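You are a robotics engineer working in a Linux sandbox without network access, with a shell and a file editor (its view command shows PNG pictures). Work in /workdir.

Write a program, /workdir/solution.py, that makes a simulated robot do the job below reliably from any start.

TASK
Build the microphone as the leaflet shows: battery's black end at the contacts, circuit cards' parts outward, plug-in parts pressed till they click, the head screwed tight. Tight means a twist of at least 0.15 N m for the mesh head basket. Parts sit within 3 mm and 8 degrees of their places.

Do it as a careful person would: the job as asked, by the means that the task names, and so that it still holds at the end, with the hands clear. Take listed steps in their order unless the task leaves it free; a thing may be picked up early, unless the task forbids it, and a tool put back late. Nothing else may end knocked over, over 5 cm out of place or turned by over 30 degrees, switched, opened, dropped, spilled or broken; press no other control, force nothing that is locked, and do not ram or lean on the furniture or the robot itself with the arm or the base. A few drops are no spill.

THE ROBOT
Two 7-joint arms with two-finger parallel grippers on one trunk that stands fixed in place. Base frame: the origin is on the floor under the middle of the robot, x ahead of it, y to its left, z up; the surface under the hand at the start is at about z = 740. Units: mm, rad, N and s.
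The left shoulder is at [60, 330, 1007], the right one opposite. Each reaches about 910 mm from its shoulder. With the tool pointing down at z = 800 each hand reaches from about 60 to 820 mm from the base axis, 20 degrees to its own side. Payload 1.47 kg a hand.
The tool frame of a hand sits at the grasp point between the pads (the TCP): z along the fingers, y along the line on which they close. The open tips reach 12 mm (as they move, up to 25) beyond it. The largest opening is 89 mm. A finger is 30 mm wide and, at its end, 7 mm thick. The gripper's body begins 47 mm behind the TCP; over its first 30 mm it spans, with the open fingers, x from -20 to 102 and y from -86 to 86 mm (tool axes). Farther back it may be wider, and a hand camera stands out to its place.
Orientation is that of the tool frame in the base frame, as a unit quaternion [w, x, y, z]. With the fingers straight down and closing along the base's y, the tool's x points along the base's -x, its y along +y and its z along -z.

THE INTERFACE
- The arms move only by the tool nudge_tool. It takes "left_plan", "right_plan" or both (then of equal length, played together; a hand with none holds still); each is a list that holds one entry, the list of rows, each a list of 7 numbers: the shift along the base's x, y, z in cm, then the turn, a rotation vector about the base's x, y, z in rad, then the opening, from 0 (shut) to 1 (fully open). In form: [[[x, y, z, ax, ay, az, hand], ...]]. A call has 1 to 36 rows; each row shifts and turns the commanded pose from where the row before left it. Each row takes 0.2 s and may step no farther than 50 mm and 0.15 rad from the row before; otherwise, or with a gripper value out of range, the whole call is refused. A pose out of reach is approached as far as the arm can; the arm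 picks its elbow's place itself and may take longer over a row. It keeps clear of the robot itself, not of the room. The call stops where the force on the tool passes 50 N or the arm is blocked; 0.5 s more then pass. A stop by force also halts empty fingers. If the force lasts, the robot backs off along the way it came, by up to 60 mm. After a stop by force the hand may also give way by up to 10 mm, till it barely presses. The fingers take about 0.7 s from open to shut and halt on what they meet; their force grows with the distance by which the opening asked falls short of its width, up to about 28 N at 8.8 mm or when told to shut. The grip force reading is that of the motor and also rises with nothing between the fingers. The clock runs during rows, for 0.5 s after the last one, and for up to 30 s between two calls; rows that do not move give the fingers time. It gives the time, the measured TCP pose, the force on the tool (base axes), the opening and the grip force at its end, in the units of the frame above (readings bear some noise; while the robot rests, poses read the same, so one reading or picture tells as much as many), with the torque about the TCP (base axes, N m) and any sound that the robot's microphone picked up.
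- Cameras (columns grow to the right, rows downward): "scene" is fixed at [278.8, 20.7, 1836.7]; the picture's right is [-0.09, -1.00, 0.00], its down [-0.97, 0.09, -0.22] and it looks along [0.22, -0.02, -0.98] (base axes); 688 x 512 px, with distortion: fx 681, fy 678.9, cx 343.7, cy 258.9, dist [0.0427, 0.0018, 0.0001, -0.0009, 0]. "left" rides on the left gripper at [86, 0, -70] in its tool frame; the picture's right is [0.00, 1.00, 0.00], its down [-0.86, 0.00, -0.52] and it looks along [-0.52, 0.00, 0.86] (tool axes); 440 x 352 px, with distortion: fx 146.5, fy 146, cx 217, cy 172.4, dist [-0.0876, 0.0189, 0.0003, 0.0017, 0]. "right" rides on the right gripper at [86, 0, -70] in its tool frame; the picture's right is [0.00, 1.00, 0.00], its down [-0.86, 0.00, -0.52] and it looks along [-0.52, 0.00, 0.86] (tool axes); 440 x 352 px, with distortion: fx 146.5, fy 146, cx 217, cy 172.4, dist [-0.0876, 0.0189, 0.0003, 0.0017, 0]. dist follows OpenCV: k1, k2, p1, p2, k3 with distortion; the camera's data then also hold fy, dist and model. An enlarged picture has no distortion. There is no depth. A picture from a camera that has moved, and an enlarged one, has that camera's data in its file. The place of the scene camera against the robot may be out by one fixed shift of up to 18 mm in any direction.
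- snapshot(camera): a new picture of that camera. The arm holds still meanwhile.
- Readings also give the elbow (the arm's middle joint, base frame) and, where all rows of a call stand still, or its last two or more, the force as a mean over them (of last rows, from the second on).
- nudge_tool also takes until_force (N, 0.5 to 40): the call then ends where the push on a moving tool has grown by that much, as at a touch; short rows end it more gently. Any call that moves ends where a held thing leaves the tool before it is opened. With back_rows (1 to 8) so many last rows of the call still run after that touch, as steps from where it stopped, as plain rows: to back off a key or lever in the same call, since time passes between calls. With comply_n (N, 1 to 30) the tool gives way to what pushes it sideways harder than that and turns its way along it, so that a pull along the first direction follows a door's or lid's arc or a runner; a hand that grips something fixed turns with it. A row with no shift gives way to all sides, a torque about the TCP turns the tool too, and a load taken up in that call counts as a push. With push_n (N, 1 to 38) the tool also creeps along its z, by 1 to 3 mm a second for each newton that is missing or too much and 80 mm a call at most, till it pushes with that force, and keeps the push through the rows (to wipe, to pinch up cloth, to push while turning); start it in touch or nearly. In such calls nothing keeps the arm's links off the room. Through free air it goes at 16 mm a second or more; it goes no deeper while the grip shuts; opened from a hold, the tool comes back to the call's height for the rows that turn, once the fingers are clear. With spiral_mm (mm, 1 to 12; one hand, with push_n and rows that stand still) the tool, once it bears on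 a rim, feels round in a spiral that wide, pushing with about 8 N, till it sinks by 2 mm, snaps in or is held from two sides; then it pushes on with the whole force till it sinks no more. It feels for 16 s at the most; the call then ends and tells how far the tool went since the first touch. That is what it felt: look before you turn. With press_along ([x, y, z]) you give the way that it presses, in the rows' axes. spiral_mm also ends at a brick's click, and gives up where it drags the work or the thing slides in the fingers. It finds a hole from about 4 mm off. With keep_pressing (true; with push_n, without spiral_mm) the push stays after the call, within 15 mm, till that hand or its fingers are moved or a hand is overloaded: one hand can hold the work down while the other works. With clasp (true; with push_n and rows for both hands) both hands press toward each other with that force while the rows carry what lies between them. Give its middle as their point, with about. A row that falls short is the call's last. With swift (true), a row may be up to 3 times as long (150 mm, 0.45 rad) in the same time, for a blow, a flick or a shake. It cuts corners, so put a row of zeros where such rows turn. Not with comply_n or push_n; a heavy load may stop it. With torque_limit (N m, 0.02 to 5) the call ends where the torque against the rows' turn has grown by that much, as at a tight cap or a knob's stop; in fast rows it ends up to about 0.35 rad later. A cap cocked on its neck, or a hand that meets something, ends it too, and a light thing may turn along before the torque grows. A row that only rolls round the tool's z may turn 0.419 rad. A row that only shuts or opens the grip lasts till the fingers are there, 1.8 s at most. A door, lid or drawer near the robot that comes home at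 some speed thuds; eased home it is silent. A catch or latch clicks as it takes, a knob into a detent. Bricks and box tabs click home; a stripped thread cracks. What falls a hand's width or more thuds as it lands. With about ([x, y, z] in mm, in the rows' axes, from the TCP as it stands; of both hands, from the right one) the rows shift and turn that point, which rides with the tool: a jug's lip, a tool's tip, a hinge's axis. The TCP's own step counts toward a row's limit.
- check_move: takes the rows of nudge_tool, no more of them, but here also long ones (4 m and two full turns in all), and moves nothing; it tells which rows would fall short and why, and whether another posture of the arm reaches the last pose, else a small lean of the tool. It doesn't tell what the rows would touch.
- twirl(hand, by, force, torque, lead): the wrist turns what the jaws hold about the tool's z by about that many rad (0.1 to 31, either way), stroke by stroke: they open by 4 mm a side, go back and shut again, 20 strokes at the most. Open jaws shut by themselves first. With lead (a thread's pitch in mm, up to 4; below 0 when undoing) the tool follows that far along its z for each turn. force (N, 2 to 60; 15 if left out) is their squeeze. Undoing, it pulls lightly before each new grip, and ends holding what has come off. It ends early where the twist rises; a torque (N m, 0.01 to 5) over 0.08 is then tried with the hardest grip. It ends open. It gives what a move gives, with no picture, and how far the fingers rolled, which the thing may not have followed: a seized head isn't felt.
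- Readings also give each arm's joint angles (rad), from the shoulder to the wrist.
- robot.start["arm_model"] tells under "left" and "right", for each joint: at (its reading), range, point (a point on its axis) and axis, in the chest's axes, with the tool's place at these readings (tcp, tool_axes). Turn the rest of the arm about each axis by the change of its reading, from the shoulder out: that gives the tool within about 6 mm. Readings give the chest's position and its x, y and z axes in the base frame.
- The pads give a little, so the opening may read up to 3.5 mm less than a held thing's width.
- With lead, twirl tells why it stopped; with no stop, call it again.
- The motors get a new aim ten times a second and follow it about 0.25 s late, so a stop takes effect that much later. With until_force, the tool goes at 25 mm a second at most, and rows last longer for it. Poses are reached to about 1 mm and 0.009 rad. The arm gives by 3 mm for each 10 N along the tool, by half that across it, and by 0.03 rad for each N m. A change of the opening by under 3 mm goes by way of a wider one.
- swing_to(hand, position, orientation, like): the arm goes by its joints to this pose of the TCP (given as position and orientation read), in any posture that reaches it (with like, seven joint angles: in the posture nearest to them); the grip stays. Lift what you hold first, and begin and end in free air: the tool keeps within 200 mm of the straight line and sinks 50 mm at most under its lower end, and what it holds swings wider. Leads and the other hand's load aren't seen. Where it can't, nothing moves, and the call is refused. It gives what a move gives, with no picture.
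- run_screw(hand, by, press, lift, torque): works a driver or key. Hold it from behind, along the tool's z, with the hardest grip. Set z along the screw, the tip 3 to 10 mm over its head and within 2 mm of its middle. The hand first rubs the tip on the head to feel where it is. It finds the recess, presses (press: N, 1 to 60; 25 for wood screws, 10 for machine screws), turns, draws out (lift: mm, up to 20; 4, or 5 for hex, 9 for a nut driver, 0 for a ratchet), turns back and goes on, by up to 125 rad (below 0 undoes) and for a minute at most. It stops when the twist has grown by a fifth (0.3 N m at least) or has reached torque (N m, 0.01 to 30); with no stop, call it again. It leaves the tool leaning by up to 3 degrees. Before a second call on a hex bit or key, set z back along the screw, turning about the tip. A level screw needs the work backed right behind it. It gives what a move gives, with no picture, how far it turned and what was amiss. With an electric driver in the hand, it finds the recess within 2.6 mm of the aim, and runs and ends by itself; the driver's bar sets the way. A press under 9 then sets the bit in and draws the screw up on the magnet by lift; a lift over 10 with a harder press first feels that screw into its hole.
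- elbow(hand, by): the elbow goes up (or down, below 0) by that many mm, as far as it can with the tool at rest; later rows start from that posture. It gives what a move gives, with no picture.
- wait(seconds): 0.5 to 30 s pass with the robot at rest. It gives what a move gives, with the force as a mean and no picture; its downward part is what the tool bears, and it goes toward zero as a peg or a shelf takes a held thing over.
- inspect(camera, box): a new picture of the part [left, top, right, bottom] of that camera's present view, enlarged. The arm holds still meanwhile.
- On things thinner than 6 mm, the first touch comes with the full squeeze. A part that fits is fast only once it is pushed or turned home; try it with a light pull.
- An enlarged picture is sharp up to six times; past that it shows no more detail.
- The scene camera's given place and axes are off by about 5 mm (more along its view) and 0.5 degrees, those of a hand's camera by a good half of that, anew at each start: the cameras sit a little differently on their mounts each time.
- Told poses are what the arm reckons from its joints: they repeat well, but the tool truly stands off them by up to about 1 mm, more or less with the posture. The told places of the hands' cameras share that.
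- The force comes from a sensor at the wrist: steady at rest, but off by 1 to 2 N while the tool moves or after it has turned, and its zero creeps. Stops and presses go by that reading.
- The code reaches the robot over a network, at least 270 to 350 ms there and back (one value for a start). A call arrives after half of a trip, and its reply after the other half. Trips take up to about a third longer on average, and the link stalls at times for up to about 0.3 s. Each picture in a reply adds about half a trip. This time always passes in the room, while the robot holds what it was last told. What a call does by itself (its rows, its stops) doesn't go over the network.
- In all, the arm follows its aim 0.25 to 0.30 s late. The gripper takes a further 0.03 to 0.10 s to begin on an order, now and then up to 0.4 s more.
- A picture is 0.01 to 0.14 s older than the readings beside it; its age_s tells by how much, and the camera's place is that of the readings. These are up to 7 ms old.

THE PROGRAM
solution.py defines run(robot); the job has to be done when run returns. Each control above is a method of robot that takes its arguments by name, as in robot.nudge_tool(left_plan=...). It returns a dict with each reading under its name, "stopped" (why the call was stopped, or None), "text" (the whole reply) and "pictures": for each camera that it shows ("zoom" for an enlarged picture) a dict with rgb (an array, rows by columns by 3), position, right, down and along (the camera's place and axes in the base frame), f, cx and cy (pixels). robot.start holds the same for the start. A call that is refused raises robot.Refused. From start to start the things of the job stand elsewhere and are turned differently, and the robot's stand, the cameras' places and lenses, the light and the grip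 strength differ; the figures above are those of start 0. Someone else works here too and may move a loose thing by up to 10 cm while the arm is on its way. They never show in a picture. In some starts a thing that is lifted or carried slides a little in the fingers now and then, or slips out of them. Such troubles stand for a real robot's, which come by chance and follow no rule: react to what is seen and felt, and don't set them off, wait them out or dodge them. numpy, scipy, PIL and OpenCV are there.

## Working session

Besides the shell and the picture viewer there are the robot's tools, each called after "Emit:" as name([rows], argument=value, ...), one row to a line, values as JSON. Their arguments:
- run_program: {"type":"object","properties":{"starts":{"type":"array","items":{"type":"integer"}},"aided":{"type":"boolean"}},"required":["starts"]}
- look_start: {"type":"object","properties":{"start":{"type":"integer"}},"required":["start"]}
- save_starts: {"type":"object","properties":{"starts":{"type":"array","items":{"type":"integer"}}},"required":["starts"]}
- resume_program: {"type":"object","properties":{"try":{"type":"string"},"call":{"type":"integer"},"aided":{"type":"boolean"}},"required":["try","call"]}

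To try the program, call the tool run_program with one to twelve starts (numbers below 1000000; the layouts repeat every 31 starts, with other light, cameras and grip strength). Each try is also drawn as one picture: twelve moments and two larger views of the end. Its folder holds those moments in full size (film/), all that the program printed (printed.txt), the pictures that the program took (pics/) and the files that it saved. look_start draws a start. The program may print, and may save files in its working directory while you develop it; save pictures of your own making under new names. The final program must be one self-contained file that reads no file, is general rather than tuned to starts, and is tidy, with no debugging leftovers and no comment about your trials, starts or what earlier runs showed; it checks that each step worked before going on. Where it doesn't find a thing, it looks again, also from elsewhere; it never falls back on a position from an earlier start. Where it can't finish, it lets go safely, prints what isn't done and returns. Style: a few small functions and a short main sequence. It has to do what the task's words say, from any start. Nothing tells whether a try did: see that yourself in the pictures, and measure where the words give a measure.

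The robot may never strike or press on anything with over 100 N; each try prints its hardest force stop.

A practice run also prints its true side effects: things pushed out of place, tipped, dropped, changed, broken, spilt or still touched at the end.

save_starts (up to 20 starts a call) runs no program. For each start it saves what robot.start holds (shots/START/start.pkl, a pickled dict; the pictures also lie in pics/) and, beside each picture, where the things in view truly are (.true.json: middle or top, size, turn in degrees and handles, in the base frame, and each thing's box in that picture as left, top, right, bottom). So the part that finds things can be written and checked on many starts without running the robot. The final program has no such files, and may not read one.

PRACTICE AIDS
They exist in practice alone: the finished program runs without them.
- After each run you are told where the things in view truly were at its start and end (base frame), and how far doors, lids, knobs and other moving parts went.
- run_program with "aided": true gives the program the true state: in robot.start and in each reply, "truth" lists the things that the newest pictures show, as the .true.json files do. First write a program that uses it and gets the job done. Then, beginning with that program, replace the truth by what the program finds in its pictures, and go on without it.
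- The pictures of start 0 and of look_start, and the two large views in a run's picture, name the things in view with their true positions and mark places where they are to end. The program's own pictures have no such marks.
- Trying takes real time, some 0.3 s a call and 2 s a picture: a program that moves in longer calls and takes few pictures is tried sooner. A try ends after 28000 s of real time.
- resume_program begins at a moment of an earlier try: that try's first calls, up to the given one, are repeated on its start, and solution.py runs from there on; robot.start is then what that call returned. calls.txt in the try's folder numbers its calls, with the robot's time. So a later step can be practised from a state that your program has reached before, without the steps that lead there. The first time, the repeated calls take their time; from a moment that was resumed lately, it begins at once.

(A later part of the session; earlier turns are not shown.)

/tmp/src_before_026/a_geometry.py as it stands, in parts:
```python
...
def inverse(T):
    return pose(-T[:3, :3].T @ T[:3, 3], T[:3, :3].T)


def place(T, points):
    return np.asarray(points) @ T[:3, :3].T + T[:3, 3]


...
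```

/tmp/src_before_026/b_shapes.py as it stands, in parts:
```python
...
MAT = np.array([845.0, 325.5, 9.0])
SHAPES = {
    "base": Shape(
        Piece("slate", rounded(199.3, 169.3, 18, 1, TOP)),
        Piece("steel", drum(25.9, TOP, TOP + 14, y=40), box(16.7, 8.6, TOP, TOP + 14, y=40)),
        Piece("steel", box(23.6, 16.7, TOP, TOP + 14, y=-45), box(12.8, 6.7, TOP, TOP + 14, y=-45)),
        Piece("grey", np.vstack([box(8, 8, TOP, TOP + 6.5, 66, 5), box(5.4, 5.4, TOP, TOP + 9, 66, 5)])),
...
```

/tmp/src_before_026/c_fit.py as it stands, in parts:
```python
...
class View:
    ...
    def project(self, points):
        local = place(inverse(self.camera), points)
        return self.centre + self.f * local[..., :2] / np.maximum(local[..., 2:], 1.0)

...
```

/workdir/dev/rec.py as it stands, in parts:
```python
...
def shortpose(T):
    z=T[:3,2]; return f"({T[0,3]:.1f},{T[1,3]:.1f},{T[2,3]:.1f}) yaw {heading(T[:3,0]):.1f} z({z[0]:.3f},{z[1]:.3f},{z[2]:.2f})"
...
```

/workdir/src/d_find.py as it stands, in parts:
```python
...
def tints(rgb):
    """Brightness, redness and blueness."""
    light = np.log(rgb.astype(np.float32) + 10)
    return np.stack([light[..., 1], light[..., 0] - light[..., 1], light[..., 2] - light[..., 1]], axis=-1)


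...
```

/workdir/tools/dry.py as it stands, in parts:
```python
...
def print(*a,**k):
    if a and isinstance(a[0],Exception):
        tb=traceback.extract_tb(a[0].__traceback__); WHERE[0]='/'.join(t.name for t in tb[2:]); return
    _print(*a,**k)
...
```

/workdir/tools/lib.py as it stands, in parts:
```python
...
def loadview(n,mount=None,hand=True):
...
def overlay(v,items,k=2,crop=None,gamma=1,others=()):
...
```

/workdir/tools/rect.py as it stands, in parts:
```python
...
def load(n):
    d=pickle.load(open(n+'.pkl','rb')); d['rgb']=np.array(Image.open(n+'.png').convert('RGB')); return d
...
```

```bash
cd /workdir; cat tools/show.py; cat tools/det.py; cat tools/detset.py; ls runs/027_start4 | grep over; ls runs/027_start10 | grep -E "exam_(227|231|235)"
```

```text
__name__='x'
exec(open('/workdir/tools/det.py').read())
# show.py RUN name[:key]... : dumped views with the fitted outline
run='runs/'+sys.argv[1]; ims=[]
for a in sys.argv[2:]:
    n,*key=a.split(':'); v=loadview(f'{run}/{n}'); d=v.d
    if n.startswith('site'):
        s=Shape(*SHAPES['base'].pieces,*[p.moved(seat) for k,seat in d['built'] for p in SHAPES[k].pieces]); items=[(s,d['T'])]
    elif 'kind' in d: items=[(SHAPES[d['kind']],d[k]) for k in key or ['T'] if k in d]
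    else: items=[]
    im=overlay(v,items,2,None,.65); im=cv2.resize(im,(800,int(800*im.shape[0]/im.shape[1])),interpolation=cv2.INTER_AREA)[:640]
    im=np.vstack([im,np.zeros((640-len(im),800,3),'u1')]); cv2.putText(im,a,(5,20),0,.6,(255,255,255),2); ims.append(im)
while len(ims)%2: ims.append(ims[0]*0)
cv2.imwrite('view/a.png',np.vstack([np.hstack(ims[i:i+2]) for i in range(0,len(ims),2)])[...,::-1])
exec(open('/workdir/tools/surv.py').read())
os.chdir('/tmp'); exec(open('/workdir/dev/rec.py').read()); os.chdir('/workdir')
def log(*a): print(*a,flush=True)
def dumpview(*a,**k): pass
class FakeRobot:
    Refused=RuntimeError
    def __init__(s,n): s.start=pickle.load(open(f'/workdir/shots/{n}/start.pkl','rb'))
def alltruth(n):
    th={}
    for c in ['scene','left','right']:
        for t in json.load(open(f'/workdir/shots/{n}/pics/000_{c}.true.json'))['things']: th[(t['name'],tuple(t['centre']))]=t
    TRUTH.clear()
    for t in th.values(): TRUTH.setdefault(t['name'],[]).append(t)
def detect(run,show=None,which=1):
    t0=time.time(); n=int(run.split('start')[1])%31; b=Bench(FakeRobot(n%20)); alltruth(n) if n<20 else TRUTH.clear()
    name=lambda h:(sorted(glob.glob(f'{run}/over_{h}_*.pkl'),key=lambda f:int(f.split('_')[-1][:-4])) or [f'{run}/{h}.pkl']*2)[which][:-4]
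    hv=[(h,loadview(name(h.name))) for h in b.hands]
    for h,v in hv: h.white=mat_tint(v)
    S=[Sight(v,h.white,np.array([600,0,749])) for h,v in hv]
    b.set_mat(find_mat(S)); b.leaflet.pose=find_leaflet(S,b.mat)
    L=log; globals()['log']=lambda *a:L(n,*a,'%.0fs'%(time.time()-t0)) if a[0]=='survey' else 0
    b.find_base(hv); b.read_overviews(hv); globals()['log']=L
    if show:
        items=b.others()+[(SHAPES['mat'],b.mat)]
        ims=[overlay(v,items,1,gamma=.7) for h,v in hv]; cv2.imwrite(show,cv2.resize(np.hstack(ims)[...,::-1],None,fx=.7,fy=.7,interpolation=cv2.INTER_AREA))
    return b,hv
if __name__=='__main__':
    for a in sys.argv[1:]: detect('runs/'+a,f'view/d{a}.png')
__name__='x'
import sys; args=sys.argv[1:]; sys.argv=['x']
exec(open('/workdir/tools/det.py').read())
# detset.py RUN[:which]... : detection from stored overviews, only the faults are printed
POWER=float(os.environ.get('POWER',POWER)) if 'POWER' in globals() else 0
def offtruth(p):
    ts=truthof(p.kind)
    if p.pose is None: return ' NONE'
    if not ts: return ''
    t=min(ts,key=lambda t:norm(p.centre-t['centre'])); e=norm(p.centre-t['centre']); dt=angle(p.pose[:3,2],Z)
    if p.kind in REVERSIBLE: dt=min(dt,180-dt)
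    return f" (BAD e{e:.0f} t{dt-t['tilt']:.0f})" if e>11 or abs(dt-t['tilt'])>20 else ''
for a in args:
    run,*w=a.split(':'); t0=time.time(); log=lambda *a:0
    b,hv=detect('runs/'+run,f'view/d{run}.png',int(w[0]) if w else 1)
    parts=[p for p in b.loose if p not in b.in_holders]; L=inverse(b.mat)@b.leaflet.pose
    print(a,'leaflet',L[:2,3].round(),'minq %.2f'%min(p.quality for p in parts),*[f'{p.kind} {p.quality:.2f}{offtruth(p)}' for p in parts if offtruth(p)],'%.0fs'%(time.time()-t0),flush=True)
over_left_19.jpg
over_left_19.pkl
over_left_70.jpg
over_left_70.pkl
over_right_36.jpg
over_right_36.pkl
over_right_87.jpg
over_right_87.pkl
exam_227_0.jpg
exam_227_0.pkl
exam_227_1.jpg
exam_227_1.pkl
exam_231_0.jpg
exam_231_0.pkl
exam_231_1.jpg
exam_231_1.pkl
exam_235_0.jpg
exam_235_0.pkl
exam_235_1.jpg
exam_235_1.pkl
```

```bash
cd /workdir; export OMP_NUM_THREADS=1 OPENBLAS_NUM_THREADS=1; python3 tools/detset.py 027_start4; python3 tools/show.py 027_start10 exam_231_0 exam_231_1 exam_235_0 exam_235_1
```

```text
027_start4 leaflet [ 65. 209.] minq 0.32 58s
```

View /workdir/view/d027_start4.png

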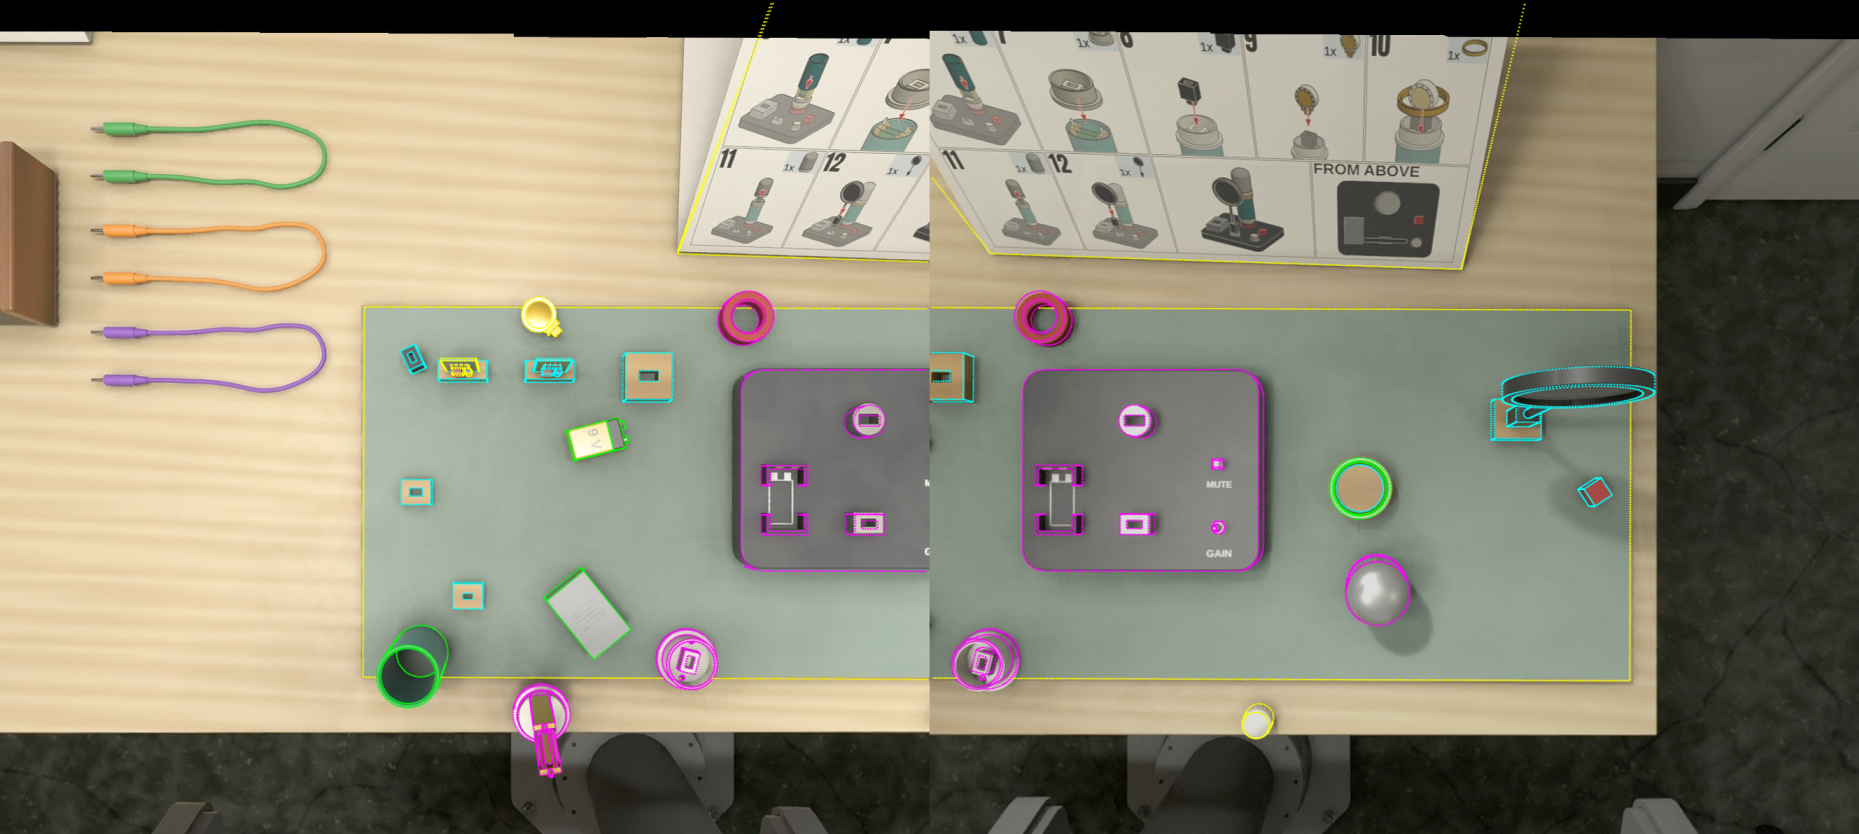

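View /workdir/view/a.png

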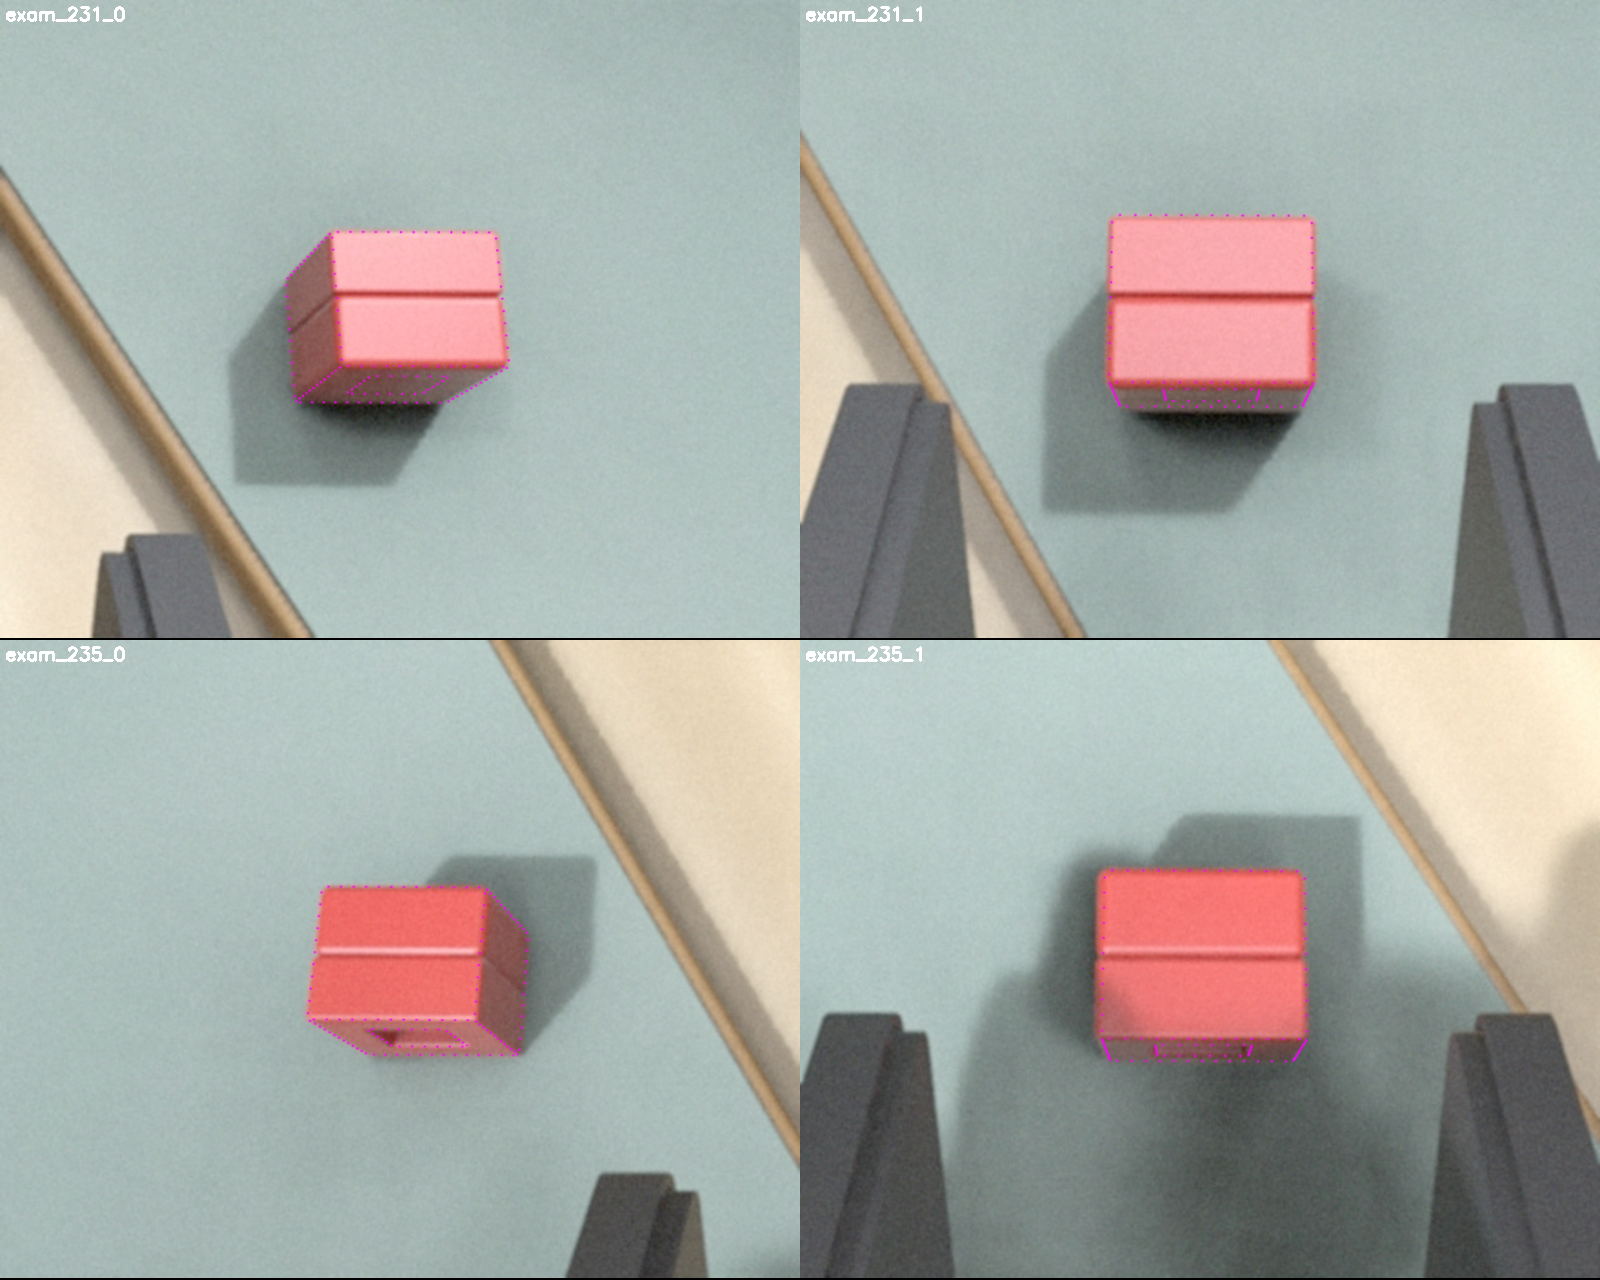

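```bash
cd /workdir; export OMP_NUM_THREADS=1 OPENBLAS_NUM_THREADS=1; cat > /tmp/s.py <<'EOF'
__name__='x'
exec(open('/workdir/tools/det.py').read())
ims=[]
for n in ['exam_160_0','exam_160_1']:
    v=loadview('runs/027_start10/'+n); d=v.d
    im=overlay(v,[(SHAPES['mute cap'],d['T']),(SHAPES['mat'],d['mat'])]+[(SHAPES[k],T) for k,T in d['things'] if k=='leaflet'],2,None,.65); ims.append(cv2.resize(im,(800,640),interpolation=cv2.INTER_AREA))
    print(shortpose(d['mat']), shortpose(inverse(d['mat'])@d['T']))
cv2.imwrite('view/a.png',np.hstack(ims)[...,::-1])
EOF
python3 /tmp/s.py; awk '$1>=160 && $1<=167' runs/027_start10/trace.txt | cut -c1-260; grep -E "=====|SETBACK|at part|examine" runs/027_start17/log.txt | sed -n '7,22p' | cut -c1-200
```

```text
(572.0,0.9,749.1) yaw -88.3 z(-0.000,-0.001,1.00) (259.9,181.4,-0.4) yaw -172.9 z(-0.123,0.992,-0.01)
(572.0,0.9,749.1) yaw -88.3 z(-0.000,-0.001,1.00) (259.9,181.4,-0.4) yaw -172.9 z(-0.123,0.992,-0.01)
161 r 2 [ 0.45 -0.39  0.1 ] {} -> [ 768.3 -250.7  792.1] F [ 0.2 -0.2  0.4] T [0.03 0.04 0.04] 34.3  
162 r 2 [-0.2   1.62 -0.44] {} -> [ 767.2 -249.6  791.5] F [-0.2 -0.6  0.3] T [0.09 0.   0.05] 34.3  
163 r 2 [ 1.49  2.54 -0.04] {} -> [ 769.  -246.6  791.8] F [-0.4 -0.1  0.5] T [ 0.03 -0.03  0.05] 34.3  
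164 r 2 [-0.92 -2.29  0.58] {} -> [ 768.2 -249.2  792.3] F [-0.3 -0.4  0.3] T [ 0.06 -0.01  0.04] 34.3  
165 r 4 [  0.69  -5.14 -19.32] {'until_force': 6} -> [ 768.6 -253.5  776.1] F [-2.1  0.7  3.6] T [0.02 0.14 0.  ] 35.1  
166 r 1 [0. 0. 0.] {} -> [ 768.6 -253.5  776. ] F [-2.   0.5  3.6] T [0.04 0.14 0.  ] 35.1  
167 r 2 [-0.56  4.41 15.88] {} -> [ 768.6 -249.7  787.8] F [ 0.   0.2 -0.3] T [-0.03  0.01  0.  ] 34.3  
[155 316s 554r] examine mute cap ['1452/0.78', '1453/0.77', '1452/0.78', '603/0.32', '323/0.18', '478/0.26', '522/0.28', '596/0.31', '375/0.21'] (761.7,-396.1,748.0) yaw 92.8 z(0.999,0.049,0.00) [  0.
[155 316s 646r] ===== mute cap right 7.3 14.8 [-7.52  2.84  7.4 ] lean 90 slope 28 27.8
[161 362s 673r] examine mute cap ['1121/0.52', '1121/0.52', '954/0.50', '480/0.27', '301/0.18', '147/0.10', '159/0.08', '57/0.03', '0/0.00'] (762.3,-396.3,749.1) yaw 93.0 z(0.999,0.052,0.00) [ 0.61 -0
[164 369s 677r] at part [-1.03  2.52  5.49] [ 2.  -0.5 -0.6]
[166 371s 681r] SETBACK the fingers did not get round the mute cap
[166 371s 764r] ===== mute cap right 8.9 17.8 [ 0.   -0.5   3.25] lean 90 slope 11 37.8
[171 411s 783r] examine mute cap ['997/0.42', '988/0.42', '811/0.39', '363/0.19', '536/0.26', '248/0.11', '252/0.13', '365/0.20', '537/0.26'] (762.3,-395.7,748.9) yaw -87.3 z(0.999,0.047,0.00) [-0.03 
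[176 420s 786r] at part [-0.79  0.3   0.76] [0.4 0.2 0.1]
[180 423s 817r] ===== put away mute cap
[223 472s 931r] ===== mute cap left 3.0 17.8 [ 0.    1.94 12.99] lean 60 slope 30 37.8
[229 535s 948r] examine mute cap ['1144/0.66', '1144/0.66', '971/0.47', '729/0.42', '661/0.43', '599/0.37', '595/0.37', '565/0.35', '339/0.17'] (460.6,116.5,758.1) yaw -149.3 z(-0.511,0.859,-0.00) [ 1
[232 541s 951r] at part [ 1.27 -1.11 -0.18] [0.2 0.1 0.1]
[255 575s 1000r] ===== gain knob right 1.5 25.3 [0. 8. 3.] lean 0 slope 0 45.3
[261 600s 1015r] examine gain knob ['2116/0.85', '2114/0.85', '1885/0.76', '1242/0.68', '609/0.33', '640/0.34', '722/0.37', '285/0.14', '582/0.32', '609/0.33', '571/0.32', '632/0.34', '620/0.35', '627
[263 605s 1017r] at part [ 0.58  0.1  -0.7 ] [0.1 0.1 0.1]
[284 632s 1043r] ===== battery cover right 0.5 40.6 [0. 0. 5.] lean 0 slope 0 60.6
```

View /workdir/view/a.png

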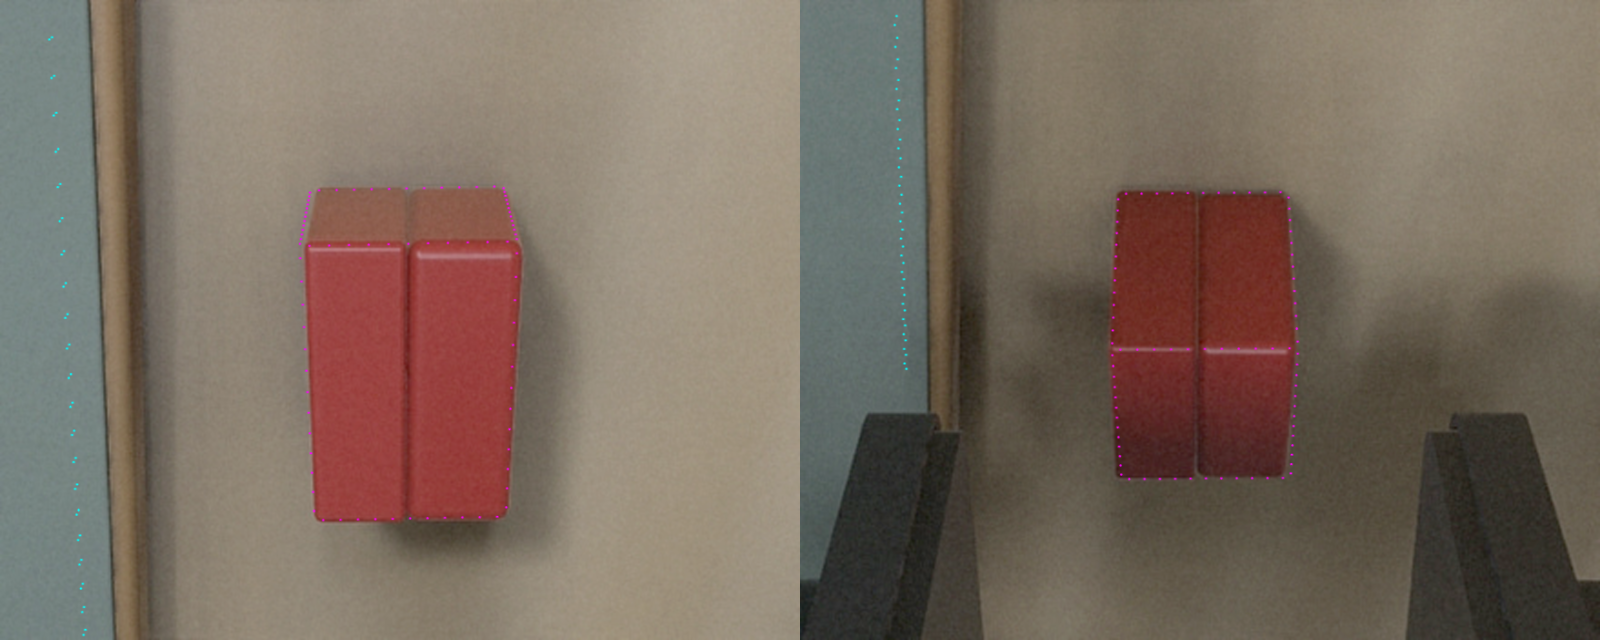

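```bash
cd /workdir; export OMP_NUM_THREADS=1 OPENBLAS_NUM_THREADS=1; cat > /tmp/s.py <<'EOF'
__name__='x'
exec(open('/workdir/tools/det.py').read())
import re
rows=[]
for run in ['027_start10','027_start17','027_start5','027_start11','027_start13','027_start4','024_start1','024_start2','025_start3','025_start9']:
    st=pickle.load(open(f'runs/{run}/state_0.pkl','rb')); M=st['holders']; strips=[]; out=[]
    for h in ('left','right'):
        v=loadview(sorted(glob.glob(f'runs/{run}/over_{h}_*.pkl'),key=lambda f:int(f.split('_')[-1][:-4]))[1][:-4])
        sx=-1 if h=='left' else 1
        offs=np.arange(-10,14,.25)
        for name,P in (('far',lambda t,o:(sx*(100+t*3),MAT[1]/2+o,0)),('near',lambda t,o:(sx*(100+t*3),-MAT[1]/2-o,0)),('end',lambda t,o:(sx*(MAT[0]/2+o),-140+t*2.8,0))):
            pts=np.array([[P(t,o) for o in offs] for t in range(100)]); uv=v.project(place(M,pts)).astype(np.float32)
            im=cv2.remap(v.rgb,uv,None,cv2.INTER_LINEAR); strips+= [im,np.zeros((100,4,3),'u1')]
            t=np.median(tints(im)[...,1],axis=0); mid=(t[:10].mean()+t[-10:].mean())/2
            out.append('%s %.1f'%(name,offs[np.argmax(t>mid)])); im[::10,40]=(255,0,255)
    print(run,out); rows.append(np.hstack(strips))
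cv2.imwrite('view/a.png',cv2.resize(np.vstack(rows),None,fx=2,fy=.8)[...,::-1])
EOF
python3 /tmp/s.py
```

```text
027_start10 ['far -0.2', 'near -0.8', 'end -0.5', 'far -0.5', 'near -0.5', 'end -0.2']
027_start17 ['far 0.5', 'near 0.0', 'end -1.0', 'far -0.5', 'near -1.0', 'end -1.0']
027_start5 ['far 0.2', 'near -0.5', 'end -0.8', 'far -0.2', 'near -0.5', 'end -0.5']
027_start11 ['far -0.2', 'near -0.5', 'end -0.5', 'far -0.5', 'near -0.8', 'end -0.8']
027_start13 ['far -0.5', 'near -0.8', 'end -0.2', 'far -0.5', 'near -0.5', 'end -0.2']
027_start4 ['far 0.0', 'near -0.8', 'end 0.5', 'far -0.5', 'near -0.8', 'end 0.5']
024_start1 ['far -0.5', 'near -0.8', 'end -0.2', 'far -0.2', 'near -0.2', 'end 0.2']
024_start2 ['far -1.0', 'near 0.2', 'end 0.2', 'far -2.5', 'near 1.8', 'end -1.8']
025_start3 ['far -0.2', 'near -0.5', 'end -0.2', 'far -0.8', 'near -0.2', 'end -0.5']
025_start9 ['far 0.5', 'near -0.2', 'end -0.5', 'far -0.2', 'near 0.2', 'end -0.8']
```

View /workdir/view/a.png

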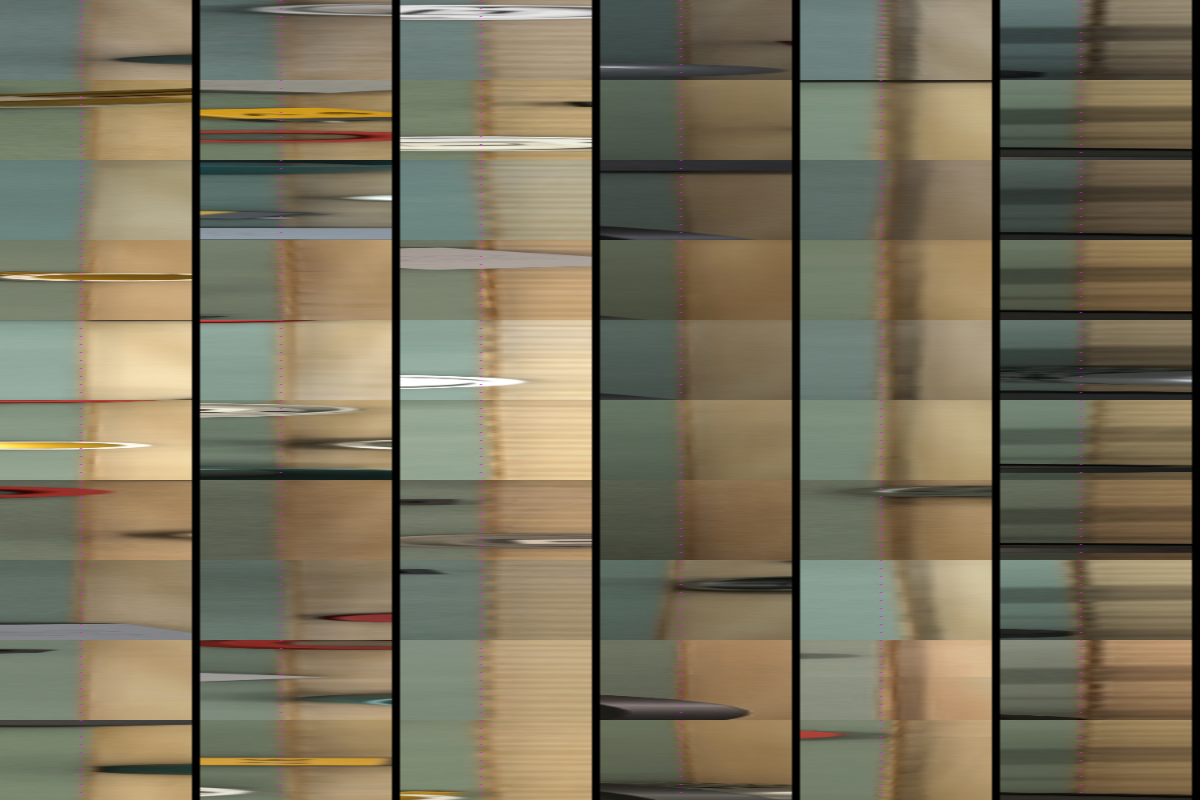

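```bash
cd /workdir; export OMP_NUM_THREADS=1 OPENBLAS_NUM_THREADS=1; cat > /tmp/s.py <<'EOF'
__name__='x'
exec(open('/workdir/tools/det.py').read())
run='runs/027_start4'; st=pickle.load(open(f'{run}/state_0.pkl','rb'))
print(shortpose(inverse(st['holders'])@st['leaflet']))
for k,T,q in st['loose']:
    if k in('gain knob','basket'): print(k,shortpose(T),q)
items=[(SHAPES[k],T) for k,T,q in st['loose']]+[(SHAPES['leaflet'],st['leaflet'])]
ims=[overlay(loadview(f'{run}/{n}'),items,1,gamma=.7) for n in ('over_left_70','over_right_87')]
cv2.imwrite('view/a.png',cv2.resize(np.hstack(ims)[:600,...,::-1] if 0 else np.hstack(ims)[:600,:,::-1],None,fx=.6,fy=.6,interpolation=cv2.INTER_AREA))
EOF
python3 /tmp/s.py
```

```text
(64.8,208.8,-9.0) yaw -1.7 z(-0.000,-0.000,1.00)
gain knob (812.9,86.2,751.1) yaw -1.2 z(-0.038,-0.968,0.25) 0.5278153167718556
basket (451.8,-257.3,756.5) yaw -0.6 z(0.002,-0.004,1.00) 0.3684959500905473
```

View /workdir/view/a.png

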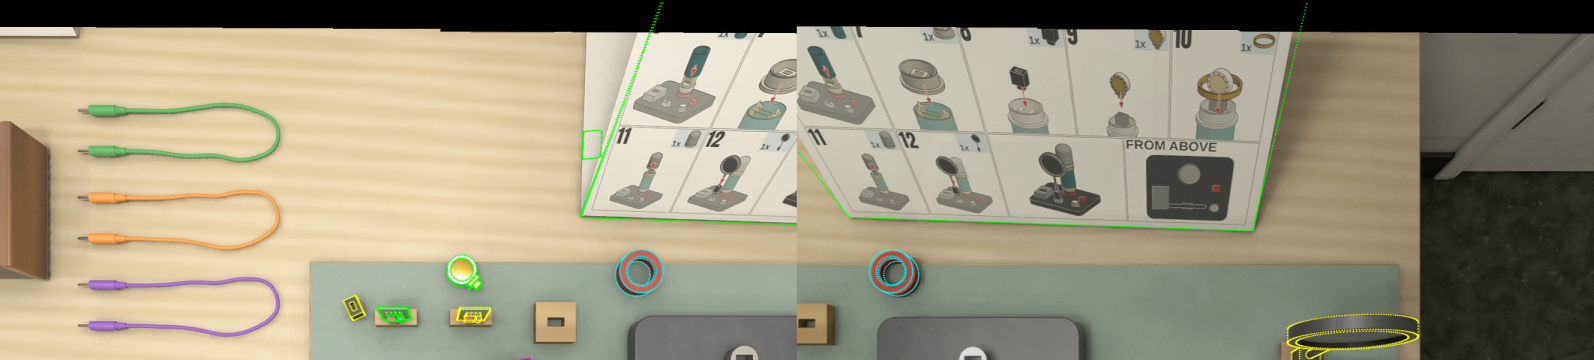

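```bash
cd /workdir; f(){ grep -E "=====|touch|pushed|SETBACK|SEAT|hold|examine|survey b.*y|set down|short|heard|left the tool" | cut -c1-${1:-200} | sed -E "s/ [0-9]*s [0-9]*r\]/]/; s/(examine [a-z ]*\['[^']*', '[^']*')[^]]*\]/\1]/; s/  +/ /g"; }; awk '/STATE 0/{f=1} /STATE 1 /{f=0} f' runs/027_start13/log.txt | f;  awk '/STATE 4/{f=1} /STATE 5 /{f=0} f' runs/027_start13/log.txt | f; awk '/STATE 8/{f=1} /STATE 9 /{f=0} f' runs/027_start13/log.txt | f;  awk '/STATE 11/{f=1} /STATE 12 /{f=0} f' runs/027_start13/log.txt | f
```

```text
[87] ===== battery right 4.2 48.7 [-3.68 0. 10.22] lean 15 slope 15 68.7
[93] examine battery ['2925/0.57', '2927/0.57'] (555.3,10.2,749.1) yaw -79.5 z(0.005,-0.015,1.00) [ 0.7 -1.22 0.13 1.04 1.75 0.72]
[101] hold 0.68 0.84 48.7 [-0.04 0.25 0.53 -0.12 1.77 -0.01] [-1.28 0.28 1.84 -0.12 1.93 -0. ]
[101] ===== relay battery 3.8 slope 13
[103] hold 0.82 0.83 48.7 [-0.04 0.07 0.06 -0.06 0.32 -0.02] [-0.42 0.1 0.45 -0.05 0.31 -0.03]
[104] set down battery -1.202510698731885 (508.2,50.4,748.0) yaw -89.8 z(-0.004,-0.007,1.00)
[106] ===== battery right 4.2 48.7 [-3.68 0. 10.22] lean 15 slope 15 68.7
[111] examine battery ['3121/0.59', '3120/0.59'] (508.8,50.7,748.5) yaw -90.1 z(-0.004,0.015,1.00) [ 0.61 0.51 -0.46 -0.83 -0.22 -0.32]
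[119] hold 0.79 0.82 48.7 [-0.04 0.21 0.46 0.13 -1.58 -0.2 ] [-0.85 0.26 1. 0.08 3.49 -0.16]
[126] hold 0.61 0.77 48.7 [ 0.04 0.18 0.25 -0.03 2.74 0.03] [-1.1 0.1 1.53 0.26 4.13 -0.16]
[129] nudge_tool {} {'right hand out of reach, approached as far as the arm can': 'row 1 (row 1: the arm is stretched; short by 9.0 mm and 0.0 rad)'}
[131] nudge_tool {} {'right hand out of reach, approached as far as the arm can': 'row 1 (row 1: the arm is stretched; short by 8.0 mm and 0.0 rad)'}
[132] touch: left 6.0 of 6.0 [ 0.5 -0.1 0.7]
[134] nudge_tool {'push_n': 10.0, 'press_along': [0, 0, -1], 'spiral_mm': 3} {'stopped': 'stopped in row 8 (right hand): it sank and bears again, or is held from two sides; the com', 'th
[134] pushed: left 0.3 [-0.1 -0.4 1.5] [-0.45 -1.84 6.36 -1.13 -1.22 0.59]
[138] SEAT battery [0.57 0.53 0.4 ] [-0.02 -0.7 3.16 1.35 1.66 -2.42] TRUE off [-0.08 -2.64 2.8 ] yaw 1 tilt 9 foot 23
[144] SEAT battery [0.59 0.57 0.37] [ 0.66 -1.39 3.85 -2.51 1.25 0.56] TRUE off [-0.08 -2.64 2.8 ] yaw 1 tilt 9 foot 23
[144] SETBACK the battery does not sit in its place
[144] ===== battery right 5.5 48.7 [-0.85 0. 5.32] lean 15 slope 16 68.7
[149] examine battery ['1940/0.34', '1945/0.34'] (797.9,-126.2,773.1) yaw -177.0 z(0.016,0.182,0.98) [-0.07 -1.43 0.56 -7.99 -1.97 0.78]
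[149] ===== battery right 5.4 26.4 [ 0. 8.74 11.03] lean 30 slope 19 46.4
[154] examine battery ['1541/0.29', '678/0.12'] (798.1,-125.7,774.2) yaw -177.1 z(-0.002,0.174,0.98) [ 0.11 0.35 1.19 0.44 -1.02 -0.15]
[162] hold 0.63 0.46 26.9 [-1.01 0.01 -0.98 -0.1 -1.45 0.06] [ 2.18 -0.02 1.17 -0.01 8. 0.15]
[162] ===== relay battery 3.9 slope 26
[164] hold 0.65 0.66 26.9 [ 0. 0. -0.07 -0.06 0.02 -0.03] [ 0.33 0.01 -0.42 -0.05 0.23 -0.02]
[165] set down battery 0.7591488847602932 (508.6,51.3,749.9) yaw -179.6 z(0.003,0.002,1.00)
[167] ===== battery right 4.3 48.7 [-3.68 0. 10.22] lean 15 slope 15 68.7
[172] examine battery ['3158/0.60', '3157/0.60'] (507.6,51.1,747.9) yaw -176.2 z(0.013,0.005,1.00) [-0.97 -0.18 -1.15 -0.24 0.76 3.45]
[178] hold 0.76 0.78 49.2 [-0.44 0.17 -0.11 0.08 -1.26 -0.27] [-1.09 0.22 0.25 0.11 3.92 -0.31]
[185] hold 0.67 0.75 49.2 [-0.15 0.01 0.2 0.06 -0.64 -0.04] [-0.8 0.06 0.56 -0. 5.1 -0.01]
[187] nudge_tool {} {'right hand out of reach, approached as far as the arm can': 'row 1 (row 1: the arm is stretched; short by 5.0 mm and 0.0 rad)'}
[188] nudge_tool {} {'right hand out of reach, approached as far as the arm can': 'row 1 (row 1: the arm is stretched; short by 4.0 mm and 0.0 rad)'}
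[188] short [ 3.82 1.16 -7.55 -0. 0. 0. ] [ 0.32 1.32 -0.16 0.41 0.12 1.25 0.24]
[188] SETBACK the right hand did not get to its place: 
[188] ===== relay battery 5.2 slope 11
[190] hold 0.82 0.84 49.2 [-0.07 0.05 0.14 -0.01 -0.01 -0.14] [-0.48 0.06 0.57 -0.01 -0.07 -0.15]
[191] set down battery -0.8159205857486995 (509.3,50.3,748.3) yaw -89.7 z(-0.000,0.002,1.00)
[193] ===== battery right 5.6 48.7 [-3.68 0. 10.22] lean 15 slope 15 68.7
[198] examine battery ['3000/0.57', '2999/0.57'] (509.0,51.2,749.4) yaw -90.0 z(0.003,0.008,1.00) [-0.19 0.9 0.41 -0.47 0.18 -0.24]
[204] hold 0.81 0.86 48.7 [ 0.04 -0.2 -0.06 0.1 1.08 0.15] [ 0.1 -0.15 -0.25 0.16 2.63 0.13]
[212] hold 0.76 0.78 48.7 [ 0.07 0.01 -0.21 0.02 1.79 -0.06] [-0.03 0.01 -0.08 0.02 2.02 -0.05]
[217] touch: left 6.8 of 6.0 [0. 0. 0.2]
[219] nudge_tool {'push_n': 10.0, 'press_along': [0, 0, -1], 'spiral_mm': 3} {'stopped': 'stopped in row 8 (right hand): it sank and bears again, or is held from two sides; the com', 'th
[219] pushed: left 1.7 [ 0.6 -0.5 0.9] [-1.63 -5.08 7.73 -0.76 -1.58 0.34]
[223] SEAT battery [0.29 0.24 0.19] [ 0.15 -0.4 3.97 -1.92 0.35 1.75] TRUE off [ 0.92 -3.64 3.8 ] yaw 0 tilt 10 foot 23
[229] SEAT battery [0.56 0.41 0.37] [ 0.88 0.14 1.97 -4.29 -0.27 0.7 ] TRUE off [ 0.92 -3.64 3.8 ] yaw 0 tilt 10 foot 23
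[317] ===== battery cover left 0.8 63.6 [0. 0. 9.] lean 0 slope 1 83.6
[323] examine battery cover ['5342/0.68', '4090/0.47'] (567.8,335.4,739.4) yaw 73.7 z(-0.000,-0.003,1.00) [-0.57 -0.56 4.76 0.8 0.49 0.09
[330] hold 0.84 0.87 64.1 [-0.31 0.01 -0.06 -0.26 -0.04 0.2 ] [-0.56 0.01 0.21 -0.26 -0.06 0.21]
[330] ===== relay battery cover 0.6 slope 0
[334] hold 0.48 0.87 64.1 [ 1.32 -0.41 1.56 0.12 2.24 -0.1 ] [-0.07 -0.01 4.21 0.08 1.08 -0.18]
[335] set down battery cover -1.0024344496172262 (523.3,5.4,748.5) yaw 90.1 z(0.005,-0.014,1.00)
[337] ===== battery cover right 1.0 63.6 [-12.22 0. 15.1 ] lean 30 slope 30 83.6
[343] examine battery cover ['6351/0.79', '4530/0.52'] (524.3,4.5,748.5) yaw 89.9 z(-0.005,0.005,1.00) [ 0.81 -0.62 -0.52 -0.27 -0.3 -0.2
[352] hold 0.73 0.92 64.1 [-0.03 0.01 0.28 0.24 1.11 -0. ] [-0.64 -0. 1.09 0.26 1.37 0.04]
[360] hold 0.81 0.85 64.1 [ 0.21 0.05 -0.3 -0.11 0.16 -0.32] [ 0.57 0.06 -0.77 -0.11 0.11 -0.32]
[363] touch: left 11.6 of 12.0 [ 0.1 -0.2 0.6]
[365] nudge_tool {'push_n': 20.0, 'press_along': [0, 0, -1], 'spiral_mm': 3} {'stopped': 'stopped in row 8 (right hand): it sank and bears again, or is held from two sides; the com', 'th
[369] pushed: left -2.5 [4.3 0. 3.3] [ 4.19 0.06 -2.64 -2.91 -5.88 0.3 ]
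[371] SETBACK the battery cover does not go in
[380] hold 0.27 0.64 64.1 [ 0.96 -0.42 -0.5 0.59 0.61 -0.72] [ -3.73 0.18 -4.63 -0.32 -31.85 0.16]
[380] SETBACK the battery cover has shifted in the fingers
[380] ===== relay battery cover 3.5 slope 29
[384] hold 0.47 0.91 64.1 [ 0.18 0.13 -0.05 -0.39 -0.25 0.04] [ 5.38 -0.11 -3.32 -0.23 30.61 -0.14]
[385] set down battery cover -0.48847337055656226 (525.9,3.0,766.1) yaw -59.7 z(-0.431,0.746,0.51)
[387] ===== battery cover right 3.2 63.6 [12.22 -0. 15.1 ] lean 30 slope 60 83.6
[392] examine battery cover ['0/0.00'] (524.7,4.8,769.1) yaw 88.1 z(-0.432,0.902,-0.00) [-1.47 3.81 -0.28 -0.26 0.01 -4.52]
[392] SETBACK the battery cover is not where it was seen
[430] survey base 0.51 mat (629.0,-159.6,749.0) yaw -90.1 z(-0.000,0.000,1.00)
[430] survey battery cover 0.63 (BAD e2 t-180) frame 0.66 tube 0.66 (BAD e5 t-0) deck 0.74 saddle 0.81 capsule 0.50 basket 0.44 (BAD e8 t0)
[430] ===== battery cover right 2.8 63.6 [12.22 -0. 15.1 ] lean 30 slope 30 83.6
[436] examine battery cover ['2358/0.31', '3115/0.39'] (505.8,48.3,771.9) yaw 115.2 z(0.000,0.003,-1.00) [ 1.13 -0.52 1.42 -76.18 161.62 0.57]
[436] ===== battery cover right 6.1 63.6 [ 5.69 -0. 7.21] lean 120 slope 60 83.6
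[440] examine battery cover ['5371/0.60', '5249/0.59'] (505.3,48.5,769.4) yaw -64.9 z(0.003,0.007,-1.00) [-0.48 0.25 -2.51 0.25 -0.14 -
[449] hold 0.79 0.84 64.1 [ 0.27 -0.08 -0.18 0.45 -0.25 -0.14] [ 0.7 -0.07 -0.66 0.43 -0.28 -0.12]
[449] ===== relay battery cover 3.7 slope 30
[453] hold 0.89 0.60 64.1 [ 0.04 0.02 -0.05 -0.11 -0.57 -0.04] [ 1.67 0.27 -2.62 -0.15 6.75 -0.08]
[454] set down battery cover -0.8874101103322118 (533.9,-0.5,768.7) yaw 13.0 z(-0.869,0.495,0.01)
[456] ===== battery cover right 3.4 63.6 [12.22 -0. 15.1 ] lean 30 slope 60 83.6
[461] examine battery cover ['3281/0.42', '1007/0.11'] (515.6,9.1,770.2) yaw -4.6 z(0.863,-0.503,-0.05) [ 0.36 -1.07 0.39 -87.98 -152
[461] ===== battery cover right 4.1 63.6 [ 8.89 -0. 19.39] lean 45 slope 48 83.6
[466] examine battery cover ['4652/0.71', '5414/0.66'] (535.4,-1.0,769.0) yaw -19.5 z(-0.869,0.495,0.01) [ 1.13 0.55 -0.64 88.23 153.11 -
[466] ===== battery cover right 3.4 63.6 [12.22 -0. 15.1 ] lean 30 slope 60 83.6
[471] examine battery cover ['3208/0.42', '2890/0.30'] (535.6,-1.9,767.7) yaw -21.3 z(-0.864,0.501,0.05) [ 0.28 -0.83 -0.77 0.97 2.47 -0.41]
[480] hold 0.61 0.73 64.1 [ 0.13 -0.08 0.05 0.55 -0.31 -0.38] [-0.24 -0.05 1.17 0.47 7.56 -0.35]
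[480] ===== relay battery cover 2.4 slope 37
[484] hold 0.66 0.92 64.1 [ 0.28 0.29 0.59 -0.12 0.85 -0.07] [-0.55 -0.02 -1.48 0.08 -5.01 0.08]
[485] set down battery cover -0.41057928290513246 (524.9,5.1,750.5) yaw 179.9 z(-0.083,-0.006,1.00)
[487] ===== battery cover right 2.7 63.6 [12.22 -0. 15.1 ] lean 30 slope 30 83.6
[492] examine battery cover ['4137/0.54', '3629/0.45'] (523.8,5.0,748.4) yaw 179.2 z(-0.035,0.004,1.00) [-0.31 -0.01 -0.63 -0.19 -1.96 -0.
[501] hold 0.98 0.98 64.1 [-0.36 0.08 -0.57 -0.14 1.38 0.04] [-0.34 0.08 -0.59 -0.14 1.41 0.04]
[509] hold 0.91 0.70 64.1 [-0.05 0.05 0.05 -0.09 -0.1 -0.17] [ 3.1 0.02 4.67 -0.03 8.33 -0.12]
[515] touch: left 6.5 of 12.0 [0.2 0.1 0.8]
[517] nudge_tool {'push_n': 20.0, 'press_along': [0, 0, -1], 'spiral_mm': 3} {'stopped': 'stopped in row 8 (right hand): it sank and bears again, or is held from two sides; the com', 't
[517] pushed: left 0.8 snap [ 0.1 -0.4 1. ] [ 0.88 0.25 0.74 -0.02 -1.23 0.1 ]
[521] SEAT battery cover [0.94 0.89] [ 0.02 -0.05 1.24 0.39 -0.63 0.14] TRUE off [ 0.4 -0.42 -0.75] yaw 0 tilt 1 foot 23
[617] ===== tube left 2.1 48 [ 0. 3.46 34. ] lean 60 slope 31 68
[622] examine tube ['5498/0.57', '5515/0.56'] (804.4,251.0,762.7) yaw 108.0 z(0.951,0.310,-0.00) [-1. 1.15 4.03 -0.03 0.1 -0.13]
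[630] hold 0.83 0.92 47.3 [-0.07 0.12 0.43 -0.03 -0.22 0.01] [-0.43 0.12 0.81 -0.03 -0.3 0. ]
[631] nudge_tool {} {'stopped': 'stopped in row 7 (left hand): the held thing left the tool; the commanded pose is now the '}
[631] SETBACK the tube slipped out of the fingers
[661] survey base 0.65 mat (629.0,-159.9,749.0) yaw -90.1 z(-0.000,0.000,1.00)
[697] survey base 0.66 mat (629.1,-159.8,749.0) yaw -90.1 z(-0.000,0.000,1.00)
[697] ===== tube left 3.2 48 [ 0. 3.21 32.79] lean 45 slope 45 68
[703] examine tube ['5211/0.50', '5309/0.51'] (827.7,102.5,764.2) yaw 104.1 z(0.970,0.243,0.01) [-1.57 0.77 5.93 0.18 -0.69 -0.34]
[710] hold 0.63 0.94 46.8 [-0.2 -0.03 0.36 0.06 -1.87 -0.1 ] [-1.07 -0.01 2.44 0.08 -0.31 -0.15]
[718] hold 0.94 0.94 46.8 [-0.02 0.02 0.04 0.08 -0.18 -0.15] [-0.05 0.02 0.07 0.08 -0.2 -0.16]
[724] touch: left -0.1 of 76.0 [ 0.2 -2.8 -1.6]
[725] pushed: left -0.4 [-5.4 0.8 6.5] [ 1.22 -1.23 -0.4 -0.29 0.1 -0.43]
[729] SEAT tube [0.85 0.79] [ 0.4 0.15 -0.15 0.32 -0.04 0.21] TRUE off [ 1.91 0.95 -0.2 ] yaw -22 tilt 179 foot 58
[798] ===== capsule left 6.3 29.9 [ 4.86 2.7 30.89] lean 79 slope 19 49.9
[804] examine capsule ['3074/0.68', '3087/0.68'] (457.5,-183.8,750.7) y
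[804] ===== capsule left 5.7 29.9 [-4.01 -5.08 20.32] lean 57 slope 30 49.9
[808] examine capsule ['2934/0.70', '2960/0.70'] (457.3,-184.3,750.7) y
[815] hold 0.83 0.83 30.0 [ 0.25 0.01 0.39 0.08 0.3 -0.02] [-0.46 -0.01 0.95 0.1 -2.56 -0.03]
[823] hold 0.84 0.86 30.0 [-0.03 -0.01 0.09 0.04 -0.29 -0.14] [-0.44 -0.02 0.19 -0. -4.7 -0.06]
[827] touch: left 6.9 of 7.0 [-0.6 -0.2 0.1]
[829] nudge_tool {'push_n': 20.0, 'press_along': [0, 0, -1], 'spiral_mm': 3} {'the left tool went since the first touch': [2.5, -1.7, -4.6]}
[833] pushed: left 2.3 [ 4. -1. 3.8] [ 1.37 -3.12 2.25 -0.64 0.26 -2.04]
[835] SETBACK the capsule does not go in
[843] hold 0.47 0.77 29.5 [-0.37 -0.04 -0.11 0.02 -0.44 -0.04] [ -1.98 -0.04 0.07 -0.08 -18.13 0.24]
[849] touch: left 5.5 of 7.0 [-1. -0.6 -0.1]
[851] nudge_tool {'push_n': 20.0, 'press_along': [0, 0, -1], 'spiral_mm': 3} {'stopped': 'stopped in row 8 (left hand): it sank and bears again, or is held from two sides; the comm', '
[851] pushed: left 0.1 snap [0.1 0.2 1.2] [-0.73 -0.01 0.11 -2.6 -0.22 -0.14]
[855] SEAT capsule [0.78 0.73] [-0.05 0.06 0.55 -1.61 -0.42 -0.06] TRUE off [ 3.91 -0.05 1.02] yaw 0 tilt 1 foot 154
```

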